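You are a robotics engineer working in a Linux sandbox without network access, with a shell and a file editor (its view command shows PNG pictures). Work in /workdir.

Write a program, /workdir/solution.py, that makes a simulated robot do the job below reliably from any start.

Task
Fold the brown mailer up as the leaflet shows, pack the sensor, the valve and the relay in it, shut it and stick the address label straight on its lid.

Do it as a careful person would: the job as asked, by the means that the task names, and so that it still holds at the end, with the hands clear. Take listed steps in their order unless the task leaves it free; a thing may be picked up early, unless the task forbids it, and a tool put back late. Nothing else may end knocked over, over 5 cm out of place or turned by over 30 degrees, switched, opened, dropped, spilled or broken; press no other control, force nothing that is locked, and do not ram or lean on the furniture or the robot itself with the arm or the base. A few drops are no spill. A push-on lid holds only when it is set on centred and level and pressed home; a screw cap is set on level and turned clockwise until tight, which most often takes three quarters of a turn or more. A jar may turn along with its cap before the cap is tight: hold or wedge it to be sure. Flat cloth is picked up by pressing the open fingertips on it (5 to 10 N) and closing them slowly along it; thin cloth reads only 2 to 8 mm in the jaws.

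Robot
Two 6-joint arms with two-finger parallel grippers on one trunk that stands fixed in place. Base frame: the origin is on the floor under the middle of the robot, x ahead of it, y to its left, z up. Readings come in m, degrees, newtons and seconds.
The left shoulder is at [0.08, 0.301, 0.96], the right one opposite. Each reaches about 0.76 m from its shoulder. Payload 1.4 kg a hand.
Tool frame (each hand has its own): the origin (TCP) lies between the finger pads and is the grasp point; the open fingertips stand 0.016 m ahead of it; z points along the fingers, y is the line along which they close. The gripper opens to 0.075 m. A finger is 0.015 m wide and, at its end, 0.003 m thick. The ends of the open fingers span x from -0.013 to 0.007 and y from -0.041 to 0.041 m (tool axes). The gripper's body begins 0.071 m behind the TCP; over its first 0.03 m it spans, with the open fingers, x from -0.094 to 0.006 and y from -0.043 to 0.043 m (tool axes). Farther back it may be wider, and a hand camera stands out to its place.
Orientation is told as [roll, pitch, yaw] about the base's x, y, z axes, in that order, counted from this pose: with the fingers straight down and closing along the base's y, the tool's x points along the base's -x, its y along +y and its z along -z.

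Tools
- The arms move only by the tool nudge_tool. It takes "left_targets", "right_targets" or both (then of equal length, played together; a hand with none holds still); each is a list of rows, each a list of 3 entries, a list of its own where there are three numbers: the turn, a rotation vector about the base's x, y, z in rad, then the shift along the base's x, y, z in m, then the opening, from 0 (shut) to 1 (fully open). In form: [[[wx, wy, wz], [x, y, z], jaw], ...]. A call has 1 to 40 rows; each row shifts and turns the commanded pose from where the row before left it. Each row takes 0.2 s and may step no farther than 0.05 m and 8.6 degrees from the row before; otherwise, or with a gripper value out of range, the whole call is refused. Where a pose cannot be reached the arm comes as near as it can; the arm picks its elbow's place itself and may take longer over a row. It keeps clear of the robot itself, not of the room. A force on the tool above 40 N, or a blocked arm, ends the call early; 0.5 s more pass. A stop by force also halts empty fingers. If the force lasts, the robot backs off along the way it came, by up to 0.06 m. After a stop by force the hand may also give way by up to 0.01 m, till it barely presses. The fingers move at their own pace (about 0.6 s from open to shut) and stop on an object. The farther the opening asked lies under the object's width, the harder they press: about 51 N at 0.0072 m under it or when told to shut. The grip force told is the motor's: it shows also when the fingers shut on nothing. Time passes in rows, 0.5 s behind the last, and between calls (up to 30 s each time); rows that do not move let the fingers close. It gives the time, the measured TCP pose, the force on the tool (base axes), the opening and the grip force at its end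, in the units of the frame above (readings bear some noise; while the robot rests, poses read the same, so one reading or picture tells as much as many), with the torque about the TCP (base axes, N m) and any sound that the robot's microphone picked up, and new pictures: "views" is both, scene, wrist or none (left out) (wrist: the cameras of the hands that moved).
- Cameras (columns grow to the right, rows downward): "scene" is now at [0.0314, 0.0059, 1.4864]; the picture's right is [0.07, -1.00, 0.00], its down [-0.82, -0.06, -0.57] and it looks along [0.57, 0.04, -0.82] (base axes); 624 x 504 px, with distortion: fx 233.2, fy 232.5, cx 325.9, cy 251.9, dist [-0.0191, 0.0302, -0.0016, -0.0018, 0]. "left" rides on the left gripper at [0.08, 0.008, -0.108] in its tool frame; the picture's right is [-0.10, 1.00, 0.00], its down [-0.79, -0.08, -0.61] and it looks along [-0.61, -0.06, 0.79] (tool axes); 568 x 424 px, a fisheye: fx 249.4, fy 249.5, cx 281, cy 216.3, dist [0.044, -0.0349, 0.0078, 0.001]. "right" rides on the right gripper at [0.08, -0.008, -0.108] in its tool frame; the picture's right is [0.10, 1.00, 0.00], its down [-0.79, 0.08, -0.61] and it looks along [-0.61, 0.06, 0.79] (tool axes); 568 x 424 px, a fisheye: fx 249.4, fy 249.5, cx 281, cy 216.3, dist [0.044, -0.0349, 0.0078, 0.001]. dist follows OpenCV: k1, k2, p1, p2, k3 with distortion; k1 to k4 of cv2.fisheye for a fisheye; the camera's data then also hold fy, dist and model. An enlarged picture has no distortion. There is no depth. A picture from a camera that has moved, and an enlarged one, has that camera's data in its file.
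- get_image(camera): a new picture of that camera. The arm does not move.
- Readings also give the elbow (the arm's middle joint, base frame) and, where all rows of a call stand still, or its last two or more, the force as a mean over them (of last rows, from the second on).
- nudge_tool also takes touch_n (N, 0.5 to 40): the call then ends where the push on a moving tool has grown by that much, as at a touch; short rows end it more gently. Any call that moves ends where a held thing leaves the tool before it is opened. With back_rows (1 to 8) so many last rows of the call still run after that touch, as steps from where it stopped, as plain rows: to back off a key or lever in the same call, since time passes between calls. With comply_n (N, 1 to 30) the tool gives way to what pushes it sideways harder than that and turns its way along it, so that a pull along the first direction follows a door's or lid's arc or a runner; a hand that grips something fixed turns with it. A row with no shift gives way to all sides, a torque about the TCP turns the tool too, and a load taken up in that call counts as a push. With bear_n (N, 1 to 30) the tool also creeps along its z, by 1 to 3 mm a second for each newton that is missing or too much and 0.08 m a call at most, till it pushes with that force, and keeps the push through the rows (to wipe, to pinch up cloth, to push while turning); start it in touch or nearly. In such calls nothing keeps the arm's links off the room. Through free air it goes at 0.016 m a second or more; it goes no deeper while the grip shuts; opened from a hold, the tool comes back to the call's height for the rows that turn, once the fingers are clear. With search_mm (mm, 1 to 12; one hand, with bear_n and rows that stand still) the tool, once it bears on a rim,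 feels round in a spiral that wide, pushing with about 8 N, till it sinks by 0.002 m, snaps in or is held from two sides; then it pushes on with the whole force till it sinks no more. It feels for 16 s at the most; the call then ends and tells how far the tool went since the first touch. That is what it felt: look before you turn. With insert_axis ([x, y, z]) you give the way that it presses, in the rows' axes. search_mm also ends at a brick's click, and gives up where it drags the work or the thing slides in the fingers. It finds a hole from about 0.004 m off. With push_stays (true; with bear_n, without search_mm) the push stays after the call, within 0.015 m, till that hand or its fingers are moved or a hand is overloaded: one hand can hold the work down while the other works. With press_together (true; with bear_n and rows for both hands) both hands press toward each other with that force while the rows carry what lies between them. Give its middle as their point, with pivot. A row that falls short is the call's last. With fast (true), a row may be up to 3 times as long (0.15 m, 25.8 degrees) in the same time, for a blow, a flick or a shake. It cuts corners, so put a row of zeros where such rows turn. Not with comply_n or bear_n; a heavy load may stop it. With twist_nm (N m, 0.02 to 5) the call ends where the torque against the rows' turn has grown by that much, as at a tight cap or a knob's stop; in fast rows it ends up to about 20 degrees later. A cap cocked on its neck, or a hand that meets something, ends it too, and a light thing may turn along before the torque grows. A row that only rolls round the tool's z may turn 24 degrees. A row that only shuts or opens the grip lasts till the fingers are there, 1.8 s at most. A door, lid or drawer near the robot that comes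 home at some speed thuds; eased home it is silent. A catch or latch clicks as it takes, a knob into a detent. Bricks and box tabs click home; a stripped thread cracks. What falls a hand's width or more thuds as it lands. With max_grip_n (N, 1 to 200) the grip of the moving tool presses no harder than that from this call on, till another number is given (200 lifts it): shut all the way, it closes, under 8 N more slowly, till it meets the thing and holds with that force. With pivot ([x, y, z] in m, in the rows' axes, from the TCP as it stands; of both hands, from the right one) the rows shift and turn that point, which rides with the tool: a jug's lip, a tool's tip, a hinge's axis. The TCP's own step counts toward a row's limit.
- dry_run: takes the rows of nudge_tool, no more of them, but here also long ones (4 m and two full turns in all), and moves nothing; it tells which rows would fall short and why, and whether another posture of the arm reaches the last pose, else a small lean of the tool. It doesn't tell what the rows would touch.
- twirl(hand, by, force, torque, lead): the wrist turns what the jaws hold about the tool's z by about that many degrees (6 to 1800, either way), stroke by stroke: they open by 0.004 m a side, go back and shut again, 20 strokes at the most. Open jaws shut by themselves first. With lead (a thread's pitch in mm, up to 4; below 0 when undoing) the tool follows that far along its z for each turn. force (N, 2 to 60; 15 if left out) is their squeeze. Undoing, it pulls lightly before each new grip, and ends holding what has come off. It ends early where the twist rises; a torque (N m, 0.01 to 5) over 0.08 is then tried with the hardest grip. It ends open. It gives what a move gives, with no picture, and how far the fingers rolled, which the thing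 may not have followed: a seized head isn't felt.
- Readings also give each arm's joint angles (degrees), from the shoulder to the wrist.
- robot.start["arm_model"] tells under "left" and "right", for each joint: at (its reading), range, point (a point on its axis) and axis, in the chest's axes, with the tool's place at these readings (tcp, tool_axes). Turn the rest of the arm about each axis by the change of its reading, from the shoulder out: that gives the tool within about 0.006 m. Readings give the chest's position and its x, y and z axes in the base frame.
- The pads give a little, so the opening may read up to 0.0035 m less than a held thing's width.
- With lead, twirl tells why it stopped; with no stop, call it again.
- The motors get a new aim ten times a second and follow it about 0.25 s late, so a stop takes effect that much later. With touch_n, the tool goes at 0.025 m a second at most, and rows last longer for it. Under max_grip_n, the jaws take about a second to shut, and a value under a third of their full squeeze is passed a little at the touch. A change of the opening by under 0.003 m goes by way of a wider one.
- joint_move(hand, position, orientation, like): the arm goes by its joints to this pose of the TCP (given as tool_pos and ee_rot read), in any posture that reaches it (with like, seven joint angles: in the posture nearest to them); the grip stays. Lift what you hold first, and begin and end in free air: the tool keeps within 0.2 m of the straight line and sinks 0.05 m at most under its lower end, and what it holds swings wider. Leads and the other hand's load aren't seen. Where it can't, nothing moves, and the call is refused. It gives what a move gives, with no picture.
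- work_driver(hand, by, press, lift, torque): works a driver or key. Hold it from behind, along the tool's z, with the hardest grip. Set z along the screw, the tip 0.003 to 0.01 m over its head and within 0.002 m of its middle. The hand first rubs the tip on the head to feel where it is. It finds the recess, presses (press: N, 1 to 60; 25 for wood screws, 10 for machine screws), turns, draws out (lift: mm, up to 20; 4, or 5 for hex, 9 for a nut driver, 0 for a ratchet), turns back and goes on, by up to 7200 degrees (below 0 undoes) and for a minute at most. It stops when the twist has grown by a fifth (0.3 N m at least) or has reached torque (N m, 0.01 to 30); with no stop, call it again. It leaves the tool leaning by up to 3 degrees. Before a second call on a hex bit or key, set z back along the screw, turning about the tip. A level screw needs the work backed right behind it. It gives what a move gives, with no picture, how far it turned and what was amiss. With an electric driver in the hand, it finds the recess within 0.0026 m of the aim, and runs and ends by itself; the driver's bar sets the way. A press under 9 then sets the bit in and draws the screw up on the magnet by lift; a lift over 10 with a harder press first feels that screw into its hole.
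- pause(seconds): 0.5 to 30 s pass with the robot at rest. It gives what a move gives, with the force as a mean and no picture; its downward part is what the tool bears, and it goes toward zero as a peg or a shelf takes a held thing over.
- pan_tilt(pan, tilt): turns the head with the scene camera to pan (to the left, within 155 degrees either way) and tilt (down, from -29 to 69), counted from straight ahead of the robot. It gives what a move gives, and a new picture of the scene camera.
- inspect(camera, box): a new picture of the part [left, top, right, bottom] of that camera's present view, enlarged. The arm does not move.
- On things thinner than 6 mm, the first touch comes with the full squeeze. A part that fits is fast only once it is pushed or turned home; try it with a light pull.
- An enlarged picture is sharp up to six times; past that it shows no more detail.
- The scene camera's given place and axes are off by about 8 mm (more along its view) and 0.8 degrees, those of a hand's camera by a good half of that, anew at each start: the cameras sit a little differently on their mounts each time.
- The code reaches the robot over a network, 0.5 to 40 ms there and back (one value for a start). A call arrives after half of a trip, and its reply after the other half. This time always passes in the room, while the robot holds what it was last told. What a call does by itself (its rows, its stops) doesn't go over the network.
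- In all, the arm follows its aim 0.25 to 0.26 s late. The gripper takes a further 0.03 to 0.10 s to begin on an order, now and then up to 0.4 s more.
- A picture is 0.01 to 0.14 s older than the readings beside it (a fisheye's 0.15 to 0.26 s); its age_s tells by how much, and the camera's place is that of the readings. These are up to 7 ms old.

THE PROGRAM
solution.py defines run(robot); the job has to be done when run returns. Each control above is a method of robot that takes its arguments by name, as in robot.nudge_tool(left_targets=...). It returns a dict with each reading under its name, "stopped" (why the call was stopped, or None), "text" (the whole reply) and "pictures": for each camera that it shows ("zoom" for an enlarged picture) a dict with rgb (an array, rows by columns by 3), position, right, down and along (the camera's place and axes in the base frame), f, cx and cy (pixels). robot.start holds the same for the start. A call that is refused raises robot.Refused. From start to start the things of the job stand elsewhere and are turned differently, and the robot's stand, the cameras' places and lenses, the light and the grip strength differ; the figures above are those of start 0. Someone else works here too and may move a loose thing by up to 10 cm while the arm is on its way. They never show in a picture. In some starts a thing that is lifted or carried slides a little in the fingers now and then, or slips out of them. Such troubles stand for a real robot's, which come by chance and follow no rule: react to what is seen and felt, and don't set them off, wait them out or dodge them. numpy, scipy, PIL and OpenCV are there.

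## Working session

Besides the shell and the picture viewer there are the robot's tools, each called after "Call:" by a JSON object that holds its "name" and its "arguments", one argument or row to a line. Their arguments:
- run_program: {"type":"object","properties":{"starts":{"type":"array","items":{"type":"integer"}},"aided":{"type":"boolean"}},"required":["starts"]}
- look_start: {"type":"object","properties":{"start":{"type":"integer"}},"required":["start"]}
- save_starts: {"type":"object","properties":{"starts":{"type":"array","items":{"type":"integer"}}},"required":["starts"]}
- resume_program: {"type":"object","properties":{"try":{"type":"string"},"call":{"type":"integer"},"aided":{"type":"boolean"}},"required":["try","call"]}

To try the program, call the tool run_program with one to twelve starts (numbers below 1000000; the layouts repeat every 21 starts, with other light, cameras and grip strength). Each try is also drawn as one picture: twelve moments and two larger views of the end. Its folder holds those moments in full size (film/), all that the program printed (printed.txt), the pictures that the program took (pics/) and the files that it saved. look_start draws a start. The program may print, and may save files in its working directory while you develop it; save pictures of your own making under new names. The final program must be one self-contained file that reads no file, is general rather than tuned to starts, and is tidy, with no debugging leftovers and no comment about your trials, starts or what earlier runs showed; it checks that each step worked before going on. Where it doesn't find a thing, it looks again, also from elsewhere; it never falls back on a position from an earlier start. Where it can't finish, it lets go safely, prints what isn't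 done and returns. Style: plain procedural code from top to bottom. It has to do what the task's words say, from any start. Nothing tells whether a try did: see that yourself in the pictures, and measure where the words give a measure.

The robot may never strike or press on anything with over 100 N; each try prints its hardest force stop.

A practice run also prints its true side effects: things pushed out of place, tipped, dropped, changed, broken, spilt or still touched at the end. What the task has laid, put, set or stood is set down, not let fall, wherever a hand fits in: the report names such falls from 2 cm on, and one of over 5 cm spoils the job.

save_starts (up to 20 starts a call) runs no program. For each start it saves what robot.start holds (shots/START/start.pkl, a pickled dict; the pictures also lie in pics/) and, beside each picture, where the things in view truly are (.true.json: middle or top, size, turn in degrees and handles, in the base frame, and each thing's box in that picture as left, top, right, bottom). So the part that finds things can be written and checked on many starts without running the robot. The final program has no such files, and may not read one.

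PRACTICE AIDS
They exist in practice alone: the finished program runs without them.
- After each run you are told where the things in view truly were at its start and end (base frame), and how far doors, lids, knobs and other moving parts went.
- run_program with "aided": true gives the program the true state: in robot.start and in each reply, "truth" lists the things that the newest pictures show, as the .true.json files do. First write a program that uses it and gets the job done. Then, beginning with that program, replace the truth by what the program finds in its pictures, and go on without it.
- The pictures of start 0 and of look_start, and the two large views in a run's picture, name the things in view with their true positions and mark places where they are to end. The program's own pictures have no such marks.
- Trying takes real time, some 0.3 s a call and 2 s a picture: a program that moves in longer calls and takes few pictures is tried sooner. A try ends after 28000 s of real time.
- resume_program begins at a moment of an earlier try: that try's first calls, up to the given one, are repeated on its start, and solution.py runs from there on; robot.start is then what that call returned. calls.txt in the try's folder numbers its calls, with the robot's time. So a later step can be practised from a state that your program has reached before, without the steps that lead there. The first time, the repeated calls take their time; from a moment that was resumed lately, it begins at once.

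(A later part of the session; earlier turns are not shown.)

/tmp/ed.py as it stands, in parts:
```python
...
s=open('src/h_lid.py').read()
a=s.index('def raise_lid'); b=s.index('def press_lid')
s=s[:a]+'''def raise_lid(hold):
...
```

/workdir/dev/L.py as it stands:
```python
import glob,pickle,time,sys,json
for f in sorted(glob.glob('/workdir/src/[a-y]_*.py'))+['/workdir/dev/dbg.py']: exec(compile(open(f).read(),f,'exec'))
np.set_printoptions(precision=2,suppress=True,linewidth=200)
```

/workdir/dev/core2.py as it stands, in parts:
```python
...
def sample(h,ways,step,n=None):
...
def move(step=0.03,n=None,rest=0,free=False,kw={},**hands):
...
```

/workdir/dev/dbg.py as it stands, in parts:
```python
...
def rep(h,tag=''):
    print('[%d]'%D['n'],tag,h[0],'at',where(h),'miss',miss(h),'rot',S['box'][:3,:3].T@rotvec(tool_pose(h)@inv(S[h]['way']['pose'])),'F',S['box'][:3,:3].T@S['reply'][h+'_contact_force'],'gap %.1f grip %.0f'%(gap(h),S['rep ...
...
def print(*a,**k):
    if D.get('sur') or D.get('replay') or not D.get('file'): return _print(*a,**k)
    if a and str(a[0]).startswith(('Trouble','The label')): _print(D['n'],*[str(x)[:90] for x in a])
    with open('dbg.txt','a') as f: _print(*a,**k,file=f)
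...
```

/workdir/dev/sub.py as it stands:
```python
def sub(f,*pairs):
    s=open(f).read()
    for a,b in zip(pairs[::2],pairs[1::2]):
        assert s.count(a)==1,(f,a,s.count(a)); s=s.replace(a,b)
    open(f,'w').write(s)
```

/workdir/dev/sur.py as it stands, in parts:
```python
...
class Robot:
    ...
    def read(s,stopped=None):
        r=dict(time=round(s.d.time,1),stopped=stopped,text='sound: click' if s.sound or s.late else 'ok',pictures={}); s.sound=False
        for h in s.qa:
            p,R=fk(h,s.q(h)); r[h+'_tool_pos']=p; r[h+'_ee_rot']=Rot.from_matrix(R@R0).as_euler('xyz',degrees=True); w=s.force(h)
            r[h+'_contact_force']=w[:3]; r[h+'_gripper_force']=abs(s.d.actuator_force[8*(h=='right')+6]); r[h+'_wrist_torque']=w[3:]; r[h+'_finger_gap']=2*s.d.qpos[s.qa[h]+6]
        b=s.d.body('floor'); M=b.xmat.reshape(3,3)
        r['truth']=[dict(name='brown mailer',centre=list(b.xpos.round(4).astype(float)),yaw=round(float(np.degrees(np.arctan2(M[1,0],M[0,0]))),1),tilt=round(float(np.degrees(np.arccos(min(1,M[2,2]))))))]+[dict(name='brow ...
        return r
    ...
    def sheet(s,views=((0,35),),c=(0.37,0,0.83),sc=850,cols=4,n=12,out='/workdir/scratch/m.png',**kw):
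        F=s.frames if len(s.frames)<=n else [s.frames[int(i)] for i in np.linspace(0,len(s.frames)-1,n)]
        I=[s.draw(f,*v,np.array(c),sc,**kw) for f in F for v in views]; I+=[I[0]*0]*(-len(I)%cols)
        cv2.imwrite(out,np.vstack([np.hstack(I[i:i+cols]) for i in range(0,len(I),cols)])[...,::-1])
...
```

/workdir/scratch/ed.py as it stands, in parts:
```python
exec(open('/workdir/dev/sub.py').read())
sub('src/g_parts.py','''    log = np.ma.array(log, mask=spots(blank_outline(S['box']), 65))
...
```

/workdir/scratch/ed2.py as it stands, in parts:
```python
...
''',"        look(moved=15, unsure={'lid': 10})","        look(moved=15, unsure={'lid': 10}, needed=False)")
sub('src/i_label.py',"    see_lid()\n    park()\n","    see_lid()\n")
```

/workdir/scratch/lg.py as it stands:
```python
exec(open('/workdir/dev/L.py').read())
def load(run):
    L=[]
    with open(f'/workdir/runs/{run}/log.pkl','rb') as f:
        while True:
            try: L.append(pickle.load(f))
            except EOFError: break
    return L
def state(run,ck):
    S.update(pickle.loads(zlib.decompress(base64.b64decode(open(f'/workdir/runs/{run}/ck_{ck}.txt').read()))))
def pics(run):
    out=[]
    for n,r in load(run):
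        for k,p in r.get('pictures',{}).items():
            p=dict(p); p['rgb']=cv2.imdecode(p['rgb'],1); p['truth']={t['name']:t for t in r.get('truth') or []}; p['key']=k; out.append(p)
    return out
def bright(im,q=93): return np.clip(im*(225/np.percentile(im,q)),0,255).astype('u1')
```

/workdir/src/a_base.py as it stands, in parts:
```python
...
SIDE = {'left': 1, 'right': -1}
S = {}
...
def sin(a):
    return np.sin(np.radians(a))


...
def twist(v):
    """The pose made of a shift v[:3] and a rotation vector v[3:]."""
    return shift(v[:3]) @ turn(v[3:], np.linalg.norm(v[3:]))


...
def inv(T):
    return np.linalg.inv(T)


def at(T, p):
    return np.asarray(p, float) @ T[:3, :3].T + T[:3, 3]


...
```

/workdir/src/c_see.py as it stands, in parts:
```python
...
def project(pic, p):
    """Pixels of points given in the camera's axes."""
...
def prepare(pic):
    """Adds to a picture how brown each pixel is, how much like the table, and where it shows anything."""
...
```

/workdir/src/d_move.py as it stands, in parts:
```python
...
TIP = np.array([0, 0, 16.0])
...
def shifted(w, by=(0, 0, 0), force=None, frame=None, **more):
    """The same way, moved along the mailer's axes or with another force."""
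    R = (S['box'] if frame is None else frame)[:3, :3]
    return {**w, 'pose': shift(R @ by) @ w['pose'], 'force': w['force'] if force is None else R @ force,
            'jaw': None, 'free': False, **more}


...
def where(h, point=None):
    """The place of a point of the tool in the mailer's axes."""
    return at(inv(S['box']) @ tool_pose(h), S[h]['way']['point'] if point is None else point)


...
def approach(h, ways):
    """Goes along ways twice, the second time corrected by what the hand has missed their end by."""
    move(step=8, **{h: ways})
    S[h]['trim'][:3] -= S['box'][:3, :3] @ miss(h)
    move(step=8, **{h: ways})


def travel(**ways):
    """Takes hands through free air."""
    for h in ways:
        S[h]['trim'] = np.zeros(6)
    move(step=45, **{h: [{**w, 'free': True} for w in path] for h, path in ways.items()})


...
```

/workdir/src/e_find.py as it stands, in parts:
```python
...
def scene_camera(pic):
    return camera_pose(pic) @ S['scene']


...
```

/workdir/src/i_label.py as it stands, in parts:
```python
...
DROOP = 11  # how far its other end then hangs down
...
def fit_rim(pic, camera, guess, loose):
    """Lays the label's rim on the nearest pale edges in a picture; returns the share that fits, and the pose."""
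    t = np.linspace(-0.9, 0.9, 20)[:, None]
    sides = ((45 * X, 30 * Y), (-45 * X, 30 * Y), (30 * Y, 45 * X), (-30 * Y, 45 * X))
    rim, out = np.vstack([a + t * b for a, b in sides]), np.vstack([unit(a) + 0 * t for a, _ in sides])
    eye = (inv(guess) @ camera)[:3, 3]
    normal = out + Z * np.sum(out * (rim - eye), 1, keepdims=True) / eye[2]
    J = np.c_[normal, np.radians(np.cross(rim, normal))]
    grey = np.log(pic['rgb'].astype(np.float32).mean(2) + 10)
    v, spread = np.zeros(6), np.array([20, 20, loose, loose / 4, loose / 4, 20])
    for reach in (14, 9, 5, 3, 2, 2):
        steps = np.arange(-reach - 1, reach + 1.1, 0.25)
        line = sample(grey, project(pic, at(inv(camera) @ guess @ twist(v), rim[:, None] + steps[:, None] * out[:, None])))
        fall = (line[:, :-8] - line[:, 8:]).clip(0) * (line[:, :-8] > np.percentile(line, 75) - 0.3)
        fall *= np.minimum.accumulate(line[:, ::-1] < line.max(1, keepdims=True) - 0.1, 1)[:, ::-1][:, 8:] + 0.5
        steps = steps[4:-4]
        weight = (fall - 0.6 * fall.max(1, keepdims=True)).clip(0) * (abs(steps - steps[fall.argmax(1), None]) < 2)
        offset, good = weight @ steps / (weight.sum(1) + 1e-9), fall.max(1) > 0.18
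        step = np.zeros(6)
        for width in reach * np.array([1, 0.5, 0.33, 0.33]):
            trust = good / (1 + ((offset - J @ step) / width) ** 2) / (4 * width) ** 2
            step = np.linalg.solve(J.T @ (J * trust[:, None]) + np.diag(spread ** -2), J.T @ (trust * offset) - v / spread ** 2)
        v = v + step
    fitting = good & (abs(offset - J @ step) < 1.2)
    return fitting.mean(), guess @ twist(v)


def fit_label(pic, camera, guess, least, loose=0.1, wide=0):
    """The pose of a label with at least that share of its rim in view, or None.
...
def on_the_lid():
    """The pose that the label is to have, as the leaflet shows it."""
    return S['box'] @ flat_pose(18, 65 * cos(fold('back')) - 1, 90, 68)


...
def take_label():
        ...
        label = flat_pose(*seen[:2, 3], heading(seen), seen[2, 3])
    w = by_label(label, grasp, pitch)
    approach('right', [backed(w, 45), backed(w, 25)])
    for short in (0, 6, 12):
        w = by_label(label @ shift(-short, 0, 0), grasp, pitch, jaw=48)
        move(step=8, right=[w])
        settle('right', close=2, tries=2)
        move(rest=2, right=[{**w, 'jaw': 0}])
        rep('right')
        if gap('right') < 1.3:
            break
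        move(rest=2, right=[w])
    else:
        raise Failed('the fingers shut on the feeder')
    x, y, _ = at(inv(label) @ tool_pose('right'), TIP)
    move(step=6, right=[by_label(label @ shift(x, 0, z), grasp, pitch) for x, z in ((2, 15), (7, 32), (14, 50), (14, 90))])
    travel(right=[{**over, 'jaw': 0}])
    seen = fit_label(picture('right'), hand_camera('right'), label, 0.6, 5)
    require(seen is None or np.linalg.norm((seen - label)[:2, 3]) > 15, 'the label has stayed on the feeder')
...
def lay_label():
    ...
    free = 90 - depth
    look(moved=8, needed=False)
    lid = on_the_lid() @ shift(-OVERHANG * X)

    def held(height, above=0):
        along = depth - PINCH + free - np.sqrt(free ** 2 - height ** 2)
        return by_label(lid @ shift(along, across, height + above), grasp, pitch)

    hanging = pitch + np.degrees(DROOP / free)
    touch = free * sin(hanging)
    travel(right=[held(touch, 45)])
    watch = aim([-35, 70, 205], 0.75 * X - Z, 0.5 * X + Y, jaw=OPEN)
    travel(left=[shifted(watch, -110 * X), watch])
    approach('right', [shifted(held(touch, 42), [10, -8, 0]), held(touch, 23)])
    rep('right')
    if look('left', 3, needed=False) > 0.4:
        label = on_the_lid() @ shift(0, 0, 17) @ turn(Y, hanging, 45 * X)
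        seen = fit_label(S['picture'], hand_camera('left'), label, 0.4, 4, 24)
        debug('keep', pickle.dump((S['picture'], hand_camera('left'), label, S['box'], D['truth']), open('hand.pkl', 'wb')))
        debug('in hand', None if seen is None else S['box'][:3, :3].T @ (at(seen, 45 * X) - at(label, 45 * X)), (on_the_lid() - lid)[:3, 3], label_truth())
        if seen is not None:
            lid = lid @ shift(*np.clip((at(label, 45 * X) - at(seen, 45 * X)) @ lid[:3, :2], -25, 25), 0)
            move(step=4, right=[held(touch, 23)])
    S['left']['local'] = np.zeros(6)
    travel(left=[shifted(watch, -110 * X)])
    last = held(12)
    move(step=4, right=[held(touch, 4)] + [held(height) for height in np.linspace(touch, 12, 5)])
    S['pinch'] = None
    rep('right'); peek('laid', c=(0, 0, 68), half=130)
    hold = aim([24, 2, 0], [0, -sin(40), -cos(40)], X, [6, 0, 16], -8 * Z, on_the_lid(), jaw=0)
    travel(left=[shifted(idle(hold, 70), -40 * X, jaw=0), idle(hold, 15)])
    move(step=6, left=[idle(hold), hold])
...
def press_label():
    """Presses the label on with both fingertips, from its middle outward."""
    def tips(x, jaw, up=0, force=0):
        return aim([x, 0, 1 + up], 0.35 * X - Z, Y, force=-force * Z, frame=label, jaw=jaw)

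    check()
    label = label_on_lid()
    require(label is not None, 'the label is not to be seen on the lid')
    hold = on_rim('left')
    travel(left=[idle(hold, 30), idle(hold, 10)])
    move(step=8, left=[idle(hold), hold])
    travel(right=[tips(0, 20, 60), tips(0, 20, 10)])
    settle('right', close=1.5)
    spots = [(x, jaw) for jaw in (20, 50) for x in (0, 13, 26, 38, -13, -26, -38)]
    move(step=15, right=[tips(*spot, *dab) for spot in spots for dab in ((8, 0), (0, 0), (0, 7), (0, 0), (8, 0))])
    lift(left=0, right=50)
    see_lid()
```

```bash
cd /workdir; for d in runs/081_start*; do echo $d; sed -n '/CHECKPOINT 18/,$p' $d/dbg.txt | sed -E 's/ [LR][a-z]+=[0-9]+//g' | cut -c1-190; done
```

```text
runs/081_start273
CHECKPOINT 18 call 403 t 765.3
   done: shutting the lid
[405] squeeze l at [-23.2  54.3  40.1] miss [-1.2 -8.7 -9.9] rot [-1.3  1.2 -0.7] F [ 0.2  9.3 -2.5] gap 0.0 grip 37
[405] squeeze r at [-33.7 -59.7  50.2] miss [ 4.3  3.3 -1.8] rot [ 0.9 -0.7 -0.3] F [-0.1 -8.3 -0.7] gap 0.2 grip 39
[406] squeeze | front=91 tuckflap=85 back=88 lid=94 box[ 8. -3.  2.] y-0 t0
[412] lid 88 | lid=94 back=88 tuckflap=86 front=91 box[ 8. -3.  1.] y-0 t0
[414] look left [ 2.9 -0.9 -0.4] [ 0.   0.2 -1.4  0.3  0.1  0.1] 0.88 | lid=94 back=88 tuckflap=86 front=91 box[ 8. -3.  1.] y-0 t0
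[414] lid 87.14578912620024 87.93830089686854 84.98458297407376 | lid=94 back=88 tuckflap=86 front=91 box[ 5. -3.  1.] y-0 t0
[416] look  [-1.8 -3.1  0.7] {} 0.82 | box[ 5. -3.  1.] y-0 t0
CHECKPOINT 19 call 416 t 790.5
   done: squaring the box
[417] label [395.2 -46.  808. ] 1.4 [-14.8 -33.3   0. ] [-0.  -0.  -1.4] 0.4125 | box[7. 0. 1.] y-1 t0
[420] label [ 512.3 -184.   815. ] -20.2 [-1.6 -0.6  0. ] [ 0.  -0.  -2.2] 1.0 | front=91 tuckflap=86 lid=94 box[7. 0. 1.] y-1 t0
[420] pinch (np.float64(72.5), (0, -1), 39, 39) | front=91 tuckflap=86 lid=94 box[7. 0. 1.] y-1 t0
[423] label [ 511.3 -186.1  819.1] -20.6 [-0.3 -2.3  4.1] [ 0.2 -1.  -0.3] 1.0 | lid=94 back=88 tuckflap=86 front=91 box[7. 0. 1.] y-1 t0
[427]  r at [180.4  78.1  87.6] miss [-4.5  9.8  8.5] rot [ 1.7 -0.4 -0.6] F [ 0.4 -1.3  2.3] gap 0.0 grip 39
[431] label [ 513.3 -180.7  819.4] -20.3 [0.  5.8 0.3] [ 0.  -0.   0.3] 0.025 | lid=94 back=88 tuckflap=86 front=91 box[7. 0. 1.] y-1 t0
[432] look  [0.  0.1 0.1] {} 0.84 | lid=94 back=88 tuckflap=86 front=91 box[7. 0. 1.] y-1 t0
[436]  r at [  9.7  -3.1 141.3] miss [-0.2  0.7 -0.3] rot [-0.3 -1.2 -0.6] F [ 1.6 -1.7  0.4] gap 0.0 grip 39
[438] look left [ 0.3  0.3 -0.1] [-1.8  1.6  4.7  0.6  1.2  0.1] 0.87 | lid=94 tuckflap=86 front=91 back=88
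[438] label [427.   -3.9 855.8] 1.1 [4.4 7.5 0.8] [-0.2 -0.2 -1.1] 0.55 | lid=94 tuckflap=86 front=91 back=88
[438] keep None | lid=94 tuckflap=86 front=91 back=88
[438] in hand [-6.6  3.6 -2.7] [ 5.3 -0.   0. ]  | lid=94 tuckflap=86 front=91 back=88
[441]  r at [ 13.  -27.5  83.3] miss [-3.3  1.8  3.3] rot [-0.2 -0.6 -0.5] F [-1.1  0.2  1.7] gap 0.0 grip 38
[442] laid | lid=94 tuckflap=86 front=91 back=88
[449] look  [-0.1 -0.7 -0.1] {} 0.83 | front=91 lid=94 tuckflap=85 box[ 7. -1.  1.] y-1 t0
[450] label [408.7  -7.4 808. ] 3.2 [0.9 4.9 0. ] [ 0.  -0.   0.5] 0.9875 | front=91 lid=94 tuckflap=85 box[ 7. -0.  1.] y-1 t0
[465] lid 88.0 | lid=94 tuckflap=85 front=91 back=88 box[  5. -14.   1.] y-7 t0
[467] look left [-0.7 -0.5 -0.8] [ 0.9 -1.  -1.5  0.1  1.   4.2] 0.9 | lid=94 tuckflap=85 front=91 back=88 box[  5. -14.   1.] y-7 t0
[467] lid 87.48128887132057 87.89310378790609 84.99897791686686 | lid=94 tuckflap=85 front=91 back=88 box[  6. -13.   1.] y-6 t0
[469] look  [ -0.8 -13.7  -4.9] {} 0.8 | front=91 tuckflap=85 lid=94 box[  6. -13.   1.] y-6 t0
CHECKPOINT 20 call 469 t 906.0
   done: sticking the label on
[470] label [393.5  -6.7 808. ] -2.3 [1.2 4.8 0. ] [-0.  -0.   0.7] 1.0 | front=91 tuckflap=85 lid=94 box[7. 1. 1.] y-1 t0
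[471] end | front=91 tuckflap=85 lid=94 box[7. 1. 1.] y-1 t0
[471] (array([12.8,  3.9, 66. ]), 1.0, 2) | front=91 tuckflap=85 lid=94 box[7. 1. 1.] y-1 t0
The label lies 5 mm and 0.7 degrees off its place.
CHECKPOINT 21 call 471 t 906.0
   done: a straight label
runs/081_start279
CHECKPOINT 18 call 487 t 916.4
   done: shutting the lid
[489] squeeze l at [-24.8  49.8  42.5] miss [ -2.8 -13.2  -7.5] rot [-2.7  1.5  0.1] F [-0.6  9.9 -1.6] gap 0.1 grip 41
[489] squeeze r at [-34.8 -60.5  46.5] miss [ 3.2  2.5 -5.5] rot [ 0.8 -1.8 -0.3] F [ 2.3 -7.4  0.2] gap 0.2 grip 41
[490] squeeze | front=90 tuckflap=85 back=88 lid=94 box[-3. -6.  1.] y2 t0
[496] lid 88 | lid=94 back=88 tuckflap=85 front=90 box[-3. -6.  1.] y2 t0
[498] look left [-0.  -3.1  1.4] [ 0.2 -0.   0.8 -0.3  0.1 -0.1] 0.85 | lid=94 back=88 tuckflap=85 front=90 box[-3. -6.  1.] y2 t0
[498] lid 88.43132680474997 88.82605865667259 85.0052097355568 | lid=94 back=88 tuckflap=85 front=90 box[-3. -3.  1.] y1 t0
[500] look  [ 1.5 -2.4 -0.2] {} 0.77 | box[-3. -3.  1.] y1 t0
CHECKPOINT 19 call 500 t 940.8
   done: squaring the box
[501] label [388.7 -76.3 808. ] -4.0 [ -8.2 -34.3  -0. ] [-0. -0. -1.] 0.5 | box[-5. -1.  1.] y1 t0
[504] label [ 564.  -385.6  815. ] 5.7 [-4.  -0.1  0. ] [-0.  -0.  -0.3] 1.0 | box[-5. -1.  1.] y1 t0
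[504] pinch (np.float64(78.5), (0, -1), 24, 42) | box[-5. -1.  1.] y1 t0
[507] label [ 567.6 -392.9  820.8] 7.4 [ 2.9 -7.6  5.8] [0.3 0.1 1.7] 0.7375 | back=88 lid=94 tuckflap=85 front=90 box[-5. -1.  1.] y1 t0
[511]  r at [363.5 158.8  81.3] miss [-0.7  0.4  0.5] rot [-0.3 -0.9 -0.9] F [ 1.2 -2.3  2.6] gap 0.2 grip 52
[515] label [ 567.6 -392.9  820.8] 7.4 [0. 0. 0.] [ 0.  0. -0.] 0.0 | back=88 lid=94 tuckflap=85 front=90 box[-5. -1.  1.] y1 t0
[516] look  [-0.  -0.1 -0. ] {} 0.78 | back=88 lid=94 tuckflap=85 front=90 box[-5. -1.  1.] y1 t0
[520]  r at [ 15.8  -7.  149.2] miss [-1.6  0.   0.8] rot [-0.9 -1.4 -0.5] F [ 2.2 -1.  -0.6] gap 0.2 grip 52
[522] look left [ 1.   2.8 -0.3] [-0.7  0.3  0.8  0.2  0.5 -0.1] 0.93 | lid=94 tuckflap=85 front=90 back=88
[522] label [414.7 -51.1 863.8] -9.0 [-4.8 -6.6  0.6] [-0.2 -0.3 -3.6] 0.6 | lid=94 tuckflap=85 front=90 back=88
[522] keep None | lid=94 tuckflap=85 front=90 back=88
[522] in hand [ 9.4 -2.5  4.3] [ 7.6 -1.4  0. ]  | lid=94 tuckflap=85 front=90 back=88
[525]  r at [  6.  -33.   80.7] miss [-1.2  0.4  0.7] rot [-1.  -0.9 -0.6] F [0.4 0.5 1.1] gap 0.2 grip 52
[526] laid | lid=94 tuckflap=85 front=90 back=88
[533] look  [-0.8 -2.6  0.2] {} 0.77 | front=90 lid=94 tuckflap=85 back=88
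[534] label [397.1 -47.2 808. ] -4.4 [-1.4 -4.5  0. ] [ 0.  -0.  -1.2] 0.875 | front=90 lid=94 box[-5. -1.  1.] y1 t0
[549] lid 88.0 | lid=95 tuckflap=84 front=90 back=87 box[ 1. -1.  1.] y-1 t0
[551] look left [ 3.3  0.9 -0.9] [-0.   0.2  0.7 -0.4  0.2  0.1] 0.88 | lid=95 tuckflap=84 front=90 back=87 box[ 1. -1.  1.] y-1 t0
[551] lid 88.48144292462743 88.50638031758307 84.99288943472719 | lid=95 tuckflap=84 front=90 back=87 box[-2. -2.  1.] y0 t0
[553] look  [ 2.3 -2.5 -0.7] {} 0.55 | lid=95 front=90 tuckflap=84 back=87 box[-2. -2.  1.] y0 t0
CHECKPOINT 20 call 553 t 1059.6
   done: sticking the label on
[554] label [395.7 -52.7 808. ] -6.1 [-0.6 -4.6  0. ] [ 0.  -0.  -1.3] 0.95 | lid=95 front=90 tuckflap=84 box[-4.  0.  1.] y1 t0
[555] end | lid=95 front=90 tuckflap=84 box[-4.  0.  1.] y1 t0
[555] (array([22. ,  0.5, 66. ]), -1.0, 2) | lid=95 front=90 tuckflap=84 box[-4.  0.  1.] y1 t0
The label lies 5 mm and 1.3 degrees off its place.
CHECKPOINT 21 call 555 t 1059.6
   done: a straight label
```

```bash
cd /workdir && cat > scratch/t83.py <<'EOF'
exec(open('/workdir/scratch/lg.py').read())
I=[]
for d in sorted(glob.glob('/workdir/runs/%s_start*'%sys.argv[1])):
    try: pic,cam,label,box,T=pickle.load(open(d+'/hand.pkl','rb'))
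    except Exception as e: print(d,e); continue
    seen=fit_label(pic,cam,label,0,4,24)
    im=cv2.resize(bright(pic['rgb']),None,fx=3,fy=3,interpolation=cv2.INTER_CUBIC)
    c=np.array([[45,30,0],[45,-30,0],[-45,-30,0],[-45,30,0]]); c=np.vstack([np.linspace(a,b,10) for a,b in zip(c,np.roll(c,-1,0))])
    p=(project(pic,at(inv(cam)@seen,c))+.5)*3
    for q in p: cv2.circle(im,tuple(q.astype(int)),1,(255,0,0),-1)
    u,v=p.mean(0).astype(int); v=max(v,240)
    if len(sys.argv)>2: I.append(cv2.resize(im,(640,480),interpolation=cv2.INTER_AREA))
    I.append(im[v-240:v+240,u-320:u+320])
sheet(I,cols=2 if len(sys.argv)>2 else 4,w=640 if len(sys.argv)>2 else 400)
EOF
python3 scratch/t83.py 081 full; python3 - <<'EOF'
exec(open('/workdir/scratch/lg.py').read())
state('081_start273','19')
L=load('081_start273')
for i in range(449,464):
    n,r=L[i]
    if n=='nudge_tool':
        S['reply']=r
        print(i+1,[ (where(h,TIP).round(),(S['box'][:3,:3].T@r[h+'_contact_force']).round()) for h in SIDE])
EOF
```

```text
[0] label [426.96  -3.92 855.84] 1.1 [4.41 7.48 0.8 ] [-0.18 -0.18 -1.14] 0.55
[0] label [414.65 -51.1  863.79] -9.0 [-4.79 -6.62  0.61] [-0.19 -0.29 -3.57] 0.6
451 [(array([-92., -31.,  75.]), array([-0.,  0.,  1.])), (array([ 400., -159.,  201.]), array([ 1.,  1., -1.]))]
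452 [(array([-90., -32.,  62.]), array([-1.,  0., 18.])), (array([ 400., -159.,  201.]), array([ 1.,  2., -0.]))]
453 [(array([-91., -32.,  62.]), array([-3., -1., 21.])), (array([17., -8., 73.]), array([0., 0., 0.]))]
454 [(array([-91., -32.,  62.]), array([-2.,  1., 20.])), (array([15.,  4., 74.]), array([-1.,  1., -2.]))]
455 [(array([-91., -32.,  62.]), array([-2.,  0., 20.])), (array([12.,  4., 78.]), array([ 1., -1., -1.]))]
456 [(array([-91., -32.,  62.]), array([-2.,  0., 20.])), (array([14.,  3., 79.]), array([ 1., -0., -1.]))]
457 [(array([-90., -32.,  62.]), array([-2., -1., 19.])), (array([ 14., -11.,  79.]), array([-2.,  2.,  1.]))]
458 [(array([-90., -32.,  62.]), array([-1., -0., 18.])), (array([14., 15., 70.]), array([-0.,  1.,  6.]))]
459 [(array([-90., -32.,  62.]), array([-1., -1., 19.])), (array([ 16., -27.,  68.]), array([ 1., -0.,  6.]))]
460 [(array([-90., -32.,  62.]), array([-2.,  0., 20.])), (array([ 14., -37.,  75.]), array([-0.,  0., -3.]))]
461 [(array([-90., -26., 134.]), array([-1., -0., -4.])), (array([  9., -29., 152.]), array([ 1., -1., -1.]))]
462 [(array([-92., -33., 132.]), array([-0., -1., -3.])), (array([ 401., -156.,  201.]), array([1., 0., 0.]))]
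463 [(array([-127.,   -1.,  166.]), array([-0., -3., -1.])), (array([ 400., -158.,  201.]), array([1., 3., 0.]))]
```

View /workdir/scratch/m.png

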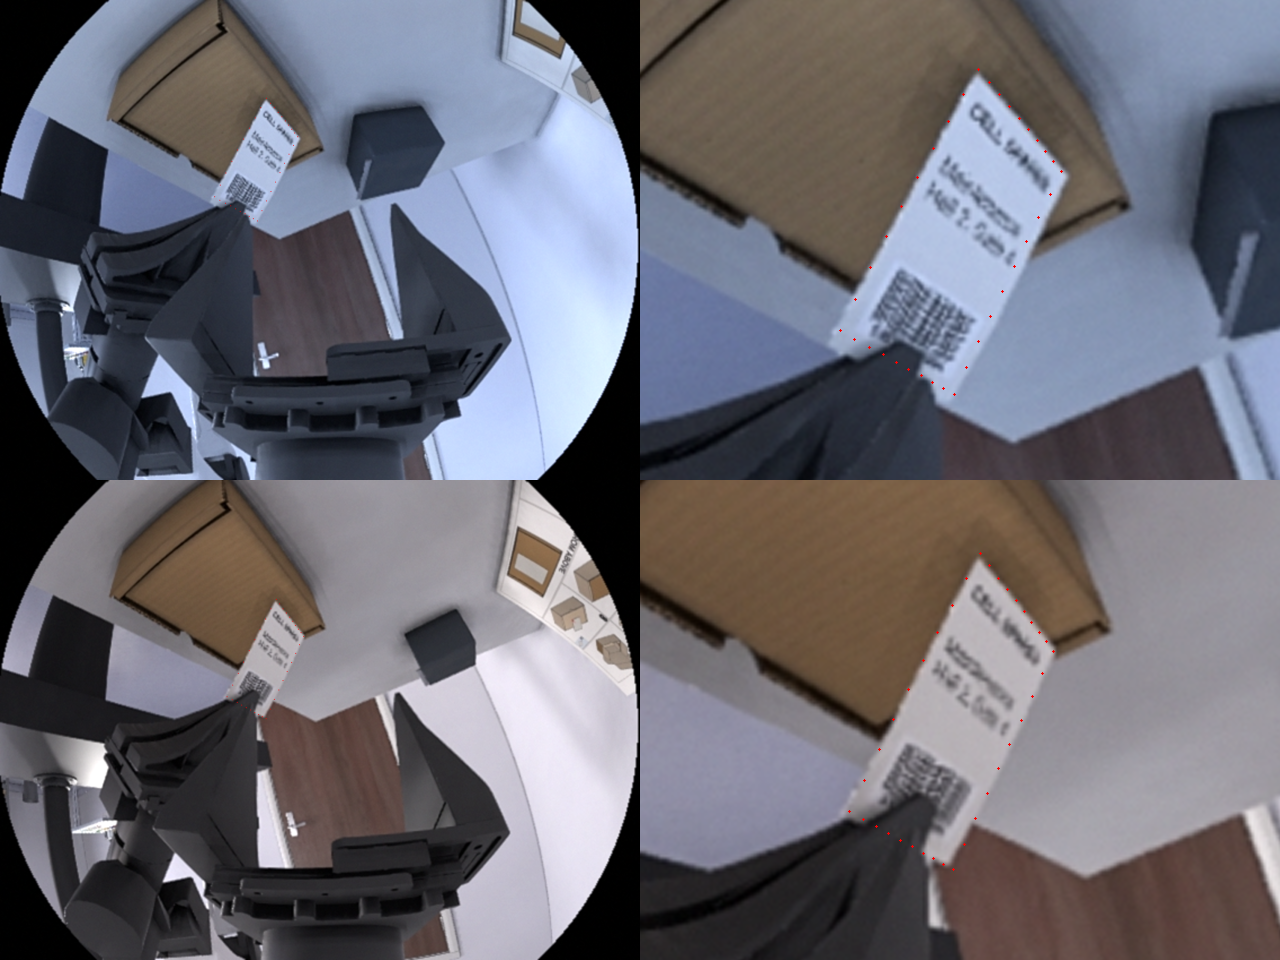

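```bash
cd /workdir && python3 - <<'EOF'
exec(open('/workdir/dev/sub.py').read())
sub('src/i_label.py',
'''    fitting = good & (abs(offset - J @ step) < 1.2)
    return fitting.mean(), guess @ twist(v)
''','''    white = sample(pic['brown'], project(pic, at(inv(camera) @ guess @ twist(v), (rim - 4 * out)[None])))[0] < 0.5
    return np.mean(good & white & (abs(offset - J @ step) < 1.2)), guess @ twist(v)
''',
'''    travel(right=[tips(0, 20, 60), tips(0, 20, 10)])
''','''    travel(right=[tips(0, 20, 70), tips(0, 20, 45)])
    move(step=8, right=[tips(0, 20, 12)])
''',
'''    hanging = pitch + np.degrees(DROOP / free)
    touch = free * sin(hanging)
''','''    def hover():
        approach('right', [shifted(held(touch, 42), [10, -8, 0]), held(touch, 23)])

    hanging = pitch + np.degrees(DROOP / free)
    touch = free * sin(hanging)
''',
'''    approach('right', [shifted(held(touch, 42), [10, -8, 0]), held(touch, 23)])
    rep''','''    hover()
    rep''',
'''            move(step=4, right=[held(touch, 23)])
''','''            hover()
            rep('right')
''')
EOF
cat > scratch/t84.py <<'EOF'
exec(open('/workdir/scratch/lg.py').read())
debug=lambda *a,**k:None
for d in sorted(glob.glob('/workdir/runs/%s_start*'%sys.argv[1])):
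    pic,cam,label,box,T=pickle.load(open(d+'/hand.pkl','rb'))
    out=[]
    for loose in (4,7,10,15):
        seen=fit_label(pic,cam,label,0,loose,24)
        out.append(((box[:3,:3].T@(at(seen,45*X)-at(label,45*X))).round(1),fit_rim(pic,cam,seen,0.1)[0]))
    print(d[-3:],*[f'{a} {b:.2f}' for a,b in out])
EOF
python3 scratch/t84.py 081
cat > scratch/t85.py <<'EOF'
exec(open('/workdir/scratch/lg.py').read())
import re
last=[0]
def debug(*a,**k): last[0]=a[-1]
for d in sorted(glob.glob('/workdir/runs/077_start*')+glob.glob('/workdir/runs/081_start*')):
    run=d.split('/')[-1]; L=load(run); out=[]
    for ck in (('18','19') if run[:3]=='077' else ('19','21')):
        state(run,ck); n=int(open(d+'/ck_%s.n'%ck).read())
        r=L[n if len(out)==0 else n-2][1]; p=dict(r['pictures']['zoom']); p['rgb']=cv2.imdecode(p['rgb'],1); p=prepare(p)
        t=time.time(); fit_label(p,scene_camera(p),on_the_lid(),0.5,wide=36); out.append(last[0])
    print(run,out,round(time.time()-t,2))
EOF
python3 scratch/t85.py
```

```text
273 [-6.6  3.6 -2.7] 0.54 [-12.6   6.2   6. ] 0.70 [-12.    6.    5.3] 0.72 [-4.2  3.8 -2.5] 0.76
279 [ 9.4 -2.5  4.3] 0.57 [ 8.8 -2.2  4.7] 0.57 [ 9.5 -2.5  4.3] 0.57 [ 9.5 -2.4  4.6] 0.57
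077_start231 [np.float64(0.0125), np.float64(1.0)] 0.35
077_start234 [np.float64(0.0), np.float64(0.9625)] 0.35
077_start235 [np.float64(0.0), np.float64(1.0)] 0.36
077_start238 [np.float64(0.0), np.float64(0.825)] 0.36
077_start239 [np.float64(0.0), np.float64(0.9375)] 0.35
077_start242 [np.float64(0.0125), np.float64(0.95)] 0.37
077_start243 [np.float64(0.0125), np.float64(0.975)] 0.39
077_start246 [np.float64(0.0125), np.float64(0.75)] 0.38
077_start247 [np.float64(0.0125), np.float64(0.9875)] 0.38
077_start248 [np.float64(0.0), np.float64(0.825)] 0.38
077_start250 [np.float64(0.025), np.float64(0.9375)] 0.38
077_start251 [np.float64(0.0), np.float64(0.9625)] 0.38
081_start273 [np.float64(0.0), np.float64(1.0)] 0.38
081_start279 [np.float64(0.0), np.float64(0.95)] 0.38
```

```bash
cd /workdir && ls && ls src dev scratch | head -120 && wc -l src/*.py && cat src/i_label.py
```

```text
__pycache__
dev
pics
runs
scratch
shots
solution.py
src
start0
dev:
L.py
body.py
bx.py
cal1.py
cal2.py
core0.py
core1.py
core2.py
cs.py
dbg.py
e1.py
e10.py
e11.py
e12.py
e13.py
e14.py
e15.py
e16.py
e17.py
e18.py
e19.py
e2.py
e20.py
e21.py
e22.py
e23.py
e24.py
e25.py
e26.py
e27.py
e28.py
e29.py
e3.py
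e30.py
e32.py
e33.py
e34.py
e35.py
e36.py
e4.py
e5.py
e6.py
e7.py
e8.py
e9.py
ear.py
ear2.py
ends.py
est.py
final.py
fit1.py
fl2.sh
flt.sh
gd.py
go.py
go2.py
guard.py
hands.py
handview.py
head.txt
kin.py
km.py
lab.py
last.py
lay.py
lg.sh
lid.py
mk.sh
mont.py
o.py
pp.py
pr.py
r.py
rb.py
rb2.py
rb3.py
rect.py
replay.py
routes.py
slid.py
st.py
sub.py
sur.py
t1.py
t2.py
t29.py
t3.py
t31.py
t34.py
tk.sh
tk2.py
tops.py
v.py
wp.py

scratch:
a.txt
after.py
all.png
e.py
ears.pkl
ed.py
ed1.py
ed2.py
ed3.py
edge.py
edge2.py
edge3.py
env_395_0.npy
env_395_110.npy
env_433_-60.npy
env_433_0.npy
ev_relay_box.txt
ev_relay_hand.txt
ev_relay_table.txt
ev_sensor_box.txt
ev_sensor_hand.txt
ev_sensor_table.txt
ev_valve_box.txt
   115 src/a_base.py
    97 src/b_model.py
   191 src/c_see.py
   228 src/d_move.py
   230 src/e_find.py
   365 src/f_fold.py
   510 src/g_parts.py
   258 src/h_lid.py
   218 src/i_label.py
   224 src/j_job.py
    11 src/z_run.py
  2447 total
# ---------------------------------------------------------------- the label
# Its own axes: the origin is its middle, x runs from its free end toward the feeder, z up.

FEEDER = 75.0  # its height
PINCH = 15  # how much of the label goes between the fingers
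DROOP = 11  # how far its other end then hangs down
OVERHANG = 5  # how much farther than its length that end reaches, as the arm gives


def best_places(score, count):
    """The highest peaks of a stack of score maps, as (score, map, row, column)."""
    top, peaks = score.max(0), []
    for _ in range(count):
        i, j = np.unravel_index(top.argmax(), top.shape)
        peaks.append((top[i, j], score[:, i, j].argmax(), i, j))
        cv2.circle(top, (int(j), int(i)), 15, -9, -1)
    return peaks


def label_guesses(pic):
    """Places off the box where a pale oblong lies on a dark block."""
    grey = from_above(pic, scene_camera(pic), pic['rgb'].astype(np.float32).mean(2), FEEDER)
    grey = np.clip(grey / np.median(grey[60:160, 130:330]), 0.5, 0.9)
    x, y = np.mgrid[-105:106:3, -105:106:3]
    yaws, score = range(-60, 61, 6), []
    for yaw in yaws:
        u, v = x * cos(yaw) + y * sin(yaw), abs(y * cos(yaw) - x * sin(yaw))
        pale, dark = (abs(u) < 43) & (v < 28), (u > -10) & (u < 75) & (v < 54) & ((u > 49) | (v > 34))
        score.append(cv2.filter2D(grey, -1, pale / pale.sum() - dark / dark.sum()))
    guesses = [flat_pose(100 + 3 * i, -700 + 3 * j, yaws[k], TABLE + FEEDER) for s, k, i, j in best_places(np.array(score), 12) if s > 0.2]
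    return [guess for guess in guesses if on_table(guess[:3, 3], 0) and np.linalg.norm((guess - S['box'])[:2, 3]) > 100][:2]


def fit_rim(pic, camera, guess, loose):
    """Lays the label's rim on the nearest pale edges in a picture; returns the share that fits, and the pose."""
    t = np.linspace(-0.9, 0.9, 20)[:, None]
    sides = ((45 * X, 30 * Y), (-45 * X, 30 * Y), (30 * Y, 45 * X), (-30 * Y, 45 * X))
    rim, out = np.vstack([a + t * b for a, b in sides]), np.vstack([unit(a) + 0 * t for a, _ in sides])
    eye = (inv(guess) @ camera)[:3, 3]
    normal = out + Z * np.sum(out * (rim - eye), 1, keepdims=True) / eye[2]
    J = np.c_[normal, np.radians(np.cross(rim, normal))]
    grey = np.log(pic['rgb'].astype(np.float32).mean(2) + 10)
    v, spread = np.zeros(6), np.array([20, 20, loose, loose / 4, loose / 4, 20])
    for reach in (14, 9, 5, 3, 2, 2):
        steps = np.arange(-reach - 1, reach + 1.1, 0.25)
        line = sample(grey, project(pic, at(inv(camera) @ guess @ twist(v), rim[:, None] + steps[:, None] * out[:, None])))
        fall = (line[:, :-8] - line[:, 8:]).clip(0) * (line[:, :-8] > np.percentile(line, 75) - 0.3)
        fall *= np.minimum.accumulate(line[:, ::-1] < line.max(1, keepdims=True) - 0.1, 1)[:, ::-1][:, 8:] + 0.5
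        steps = steps[4:-4]
        weight = (fall - 0.6 * fall.max(1, keepdims=True)).clip(0) * (abs(steps - steps[fall.argmax(1), None]) < 2)
        offset, good = weight @ steps / (weight.sum(1) + 1e-9), fall.max(1) > 0.18
        step = np.zeros(6)
        for width in reach * np.array([1, 0.5, 0.33, 0.33]):
            trust = good / (1 + ((offset - J @ step) / width) ** 2) / (4 * width) ** 2
            step = np.linalg.solve(J.T @ (J * trust[:, None]) + np.diag(spread ** -2), J.T @ (trust * offset) - v / spread ** 2)
        v = v + step
    white = sample(pic['brown'], project(pic, at(inv(camera) @ guess @ twist(v), (rim - 4 * out)[None])))[0] < 0.5
    return np.mean(good & white & (abs(offset - J @ step) < 1.2)), guess @ twist(v)


def fit_label(pic, camera, guess, least, loose=0.1, wide=0):
    """The pose of a label with at least that share of its rim in view, or None.

    It may lie wide mm beside the guess, and loose mm off its plane.
    """
    steps = range(-wide, wide + 1, 12)
    share, label = max((fit_rim(pic, camera, guess @ shift(x, y, 0), loose) for x in steps for y in steps), key=lambda fit: fit[0])
    debug('label', label[:3, 3], round(heading(label), 1), (inv(guess) @ label)[:3, 3], rotvec(inv(guess) @ label), share)
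    return label if share > least else None


def find_label():
    travel(right=[aside('right')])
    for pan, tilt in ((0, 58), (-25, 55), (-40, 48)):
        S['view'] = prepare(dict(call('pan_tilt', pan=pan, tilt=tilt)['pictures']['scene']))
        for guess in label_guesses(S['view']):
            pic = enlarged(guess[:3, 3], 130)
            label = fit_label(pic, scene_camera(pic), guess, 0.55)
            if label is not None:
                return label
    raise Failed('the label is not to be seen')


def by_label(label, grasp, pitch, **more):
    """The way of the right hand that pinches the label's free end, which is bent up by the pitch."""
    slant, sign = grasp
    return aim([0, 0, 0], [cos(slant), sin(slant), 0], sign * Z, frame=label @ shift(PINCH - 45, 0, 0) @ turn(Y, pitch), **more)


def on_the_lid():
    """The pose that the label is to have, as the leaflet shows it."""
    return S['box'] @ flat_pose(18, 65 * cos(fold('back')) - 1, 90, 68)


def best_pitch(label, grasp, liked, shifts):
    """How good a pinch is for the right arm, also when it is shifted, and its best pitch."""
    def merit(pitch):
        poses = [by_label(label @ shift(p), grasp, pitch)['pose'] for p in shifts]
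        x, y, z = at(inv(S['box']) @ poses[0], HAND).T
        blocked = np.any((abs(x) < 110) & (abs(y) < 85) & (z < 85) & (np.linalg.norm(HAND, axis=1) > 50))
        return 5 * min(8, *[leeway('right', pose, 165) for pose in poses]) - 100 * blocked - abs(pitch - liked) / 2

    return max((merit(pitch), pitch) for pitch in range(24, 55, 3))


def plan_pinch(label):
    """The grasp with which the label can be both taken and laid, and the pitch at either end."""
    plans = []
    for grasp in ((slant, sign) for sign in (1, -1) for slant in range(-25, 26, 5)):
        first = best_pitch(label, grasp, 24, ((0, 0, 0), (-40, 0, 75), (14, 0, 90)))
        last = best_pitch(on_the_lid(), grasp, 39, ((0, 0, 12), (-30, 0, 14), (20, 0, 70)))
        plans.append((first[0] + last[0] - abs(grasp[0]) / 2, grasp, first[1], last[1]))
    debug('pinch', max(plans))
    return max(plans)[1:]


def take_label():
    """Pinches the label's free end and peels it off the feeder."""
    label = find_label()
    grasp, pitch, later = plan_pinch(label)
    over = by_label(label @ shift(-40, 0, 75), grasp, pitch, jaw=48)
    travel(right=[parked('right'), over])
    seen = fit_label(picture('right'), hand_camera('right'), label, 0.45, 5)
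    if seen is None:
        require(np.linalg.norm((find_label() - label)[:2, 3]) < 6, 'the label has moved')
        travel(right=[parked('right'), over])
    else:
        label = flat_pose(*seen[:2, 3], heading(seen), seen[2, 3])
    w = by_label(label, grasp, pitch)
    approach('right', [backed(w, 45), backed(w, 25)])
    for short in (0, 6, 12):
        w = by_label(label @ shift(-short, 0, 0), grasp, pitch, jaw=48)
        move(step=8, right=[w])
        settle('right', close=2, tries=2)
        move(rest=2, right=[{**w, 'jaw': 0}])
        rep('right')
        if gap('right') < 1.3:
            break
        move(rest=2, right=[w])
    else:
        raise Failed('the fingers shut on the feeder')
    x, y, _ = at(inv(label) @ tool_pose('right'), TIP)
    move(step=6, right=[by_label(label @ shift(x, 0, z), grasp, pitch) for x, z in ((2, 15), (7, 32), (14, 50), (14, 90))])
    travel(right=[{**over, 'jaw': 0}])
    seen = fit_label(picture('right'), hand_camera('right'), label, 0.6, 5)
    require(seen is None or np.linalg.norm((seen - label)[:2, 3]) > 15, 'the label has stayed on the feeder')
    S['pinch'] = grasp, later, x + 45, y


def lay_label():
    """Sets the label's far edge on the lid, and lays the label down from there."""
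    grasp, pitch, depth, across = S['pinch']
    free = 90 - depth
    look(moved=8, needed=False)
    lid = on_the_lid() @ shift(-OVERHANG * X)

    def held(height, above=0):
        along = depth - PINCH + free - np.sqrt(free ** 2 - height ** 2)
        return by_label(lid @ shift(along, across, height + above), grasp, pitch)

    def hover():
        approach('right', [shifted(held(touch, 42), [10, -8, 0]), held(touch, 23)])

    hanging = pitch + np.degrees(DROOP / free)
    touch = free * sin(hanging)
    travel(right=[held(touch, 45)])
    watch = aim([-35, 70, 205], 0.75 * X - Z, 0.5 * X + Y, jaw=OPEN)
    travel(left=[shifted(watch, -110 * X), watch])
    hover()
    rep('right')
    if look('left', 3, needed=False) > 0.4:
        label = on_the_lid() @ shift(0, 0, 17) @ turn(Y, hanging, 45 * X)
        seen = fit_label(S['picture'], hand_camera('left'), label, 0.4, 4, 24)
        debug('keep', pickle.dump((S['picture'], hand_camera('left'), label, S['box'], D['truth']), open('hand.pkl', 'wb')))
        debug('in hand', None if seen is None else S['box'][:3, :3].T @ (at(seen, 45 * X) - at(label, 45 * X)), (on_the_lid() - lid)[:3, 3], label_truth())
        if seen is not None:
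            lid = lid @ shift(*np.clip((at(label, 45 * X) - at(seen, 45 * X)) @ lid[:3, :2], -25, 25), 0)
            hover()
            rep('right')
    S['left']['local'] = np.zeros(6)
    travel(left=[shifted(watch, -110 * X)])
    last = held(12)
    move(step=4, right=[held(touch, 4)] + [held(height) for height in np.linspace(touch, 12, 5)])
    S['pinch'] = None
    rep('right'); peek('laid', c=(0, 0, 68), half=130)
    hold = aim([24, 2, 0], [0, -sin(40), -cos(40)], X, [6, 0, 16], -8 * Z, on_the_lid(), jaw=0)
    travel(left=[shifted(idle(hold, 70), -40 * X, jaw=0), idle(hold, 15)])
    move(step=6, left=[idle(hold), hold])
    move(step=4, right=[{**last, 'jaw': 10}] * 2 + [shifted(last, -12 * Y)])
    move(step=5, right=[shifted(last, [0, -30, 2]), shifted(last, [10, -35, 50])])
    lift(30, left=0)


def label_on_lid():
    pic = enlarged(on_the_lid()[:3, 3], 130)
    return fit_label(pic, scene_camera(pic), on_the_lid(), 0.5, wide=36)


def press_label():
    """Presses the label on with both fingertips, from its middle outward."""
    def tips(x, jaw, up=0, force=0):
        return aim([x, 0, 1 + up], 0.35 * X - Z, Y, force=-force * Z, frame=label, jaw=jaw)

    check()
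    label = label_on_lid()
    require(label is not None, 'the label is not to be seen on the lid')
    hold = on_rim('left')
    travel(left=[idle(hold, 30), idle(hold, 10)])
    move(step=8, left=[idle(hold), hold])
    travel(right=[tips(0, 20, 70), tips(0, 20, 45)])
    move(step=8, right=[tips(0, 20, 12)])
    settle('right', close=1.5)
    spots = [(x, jaw) for jaw in (20, 50) for x in (0, 13, 26, 38, -13, -26, -38)]
    move(step=15, right=[tips(*spot, *dab) for spot in spots for dab in ((8, 0), (0, 0), (0, 7), (0, 0), (8, 0))])
    lift(left=0, right=50)
    see_lid()
```

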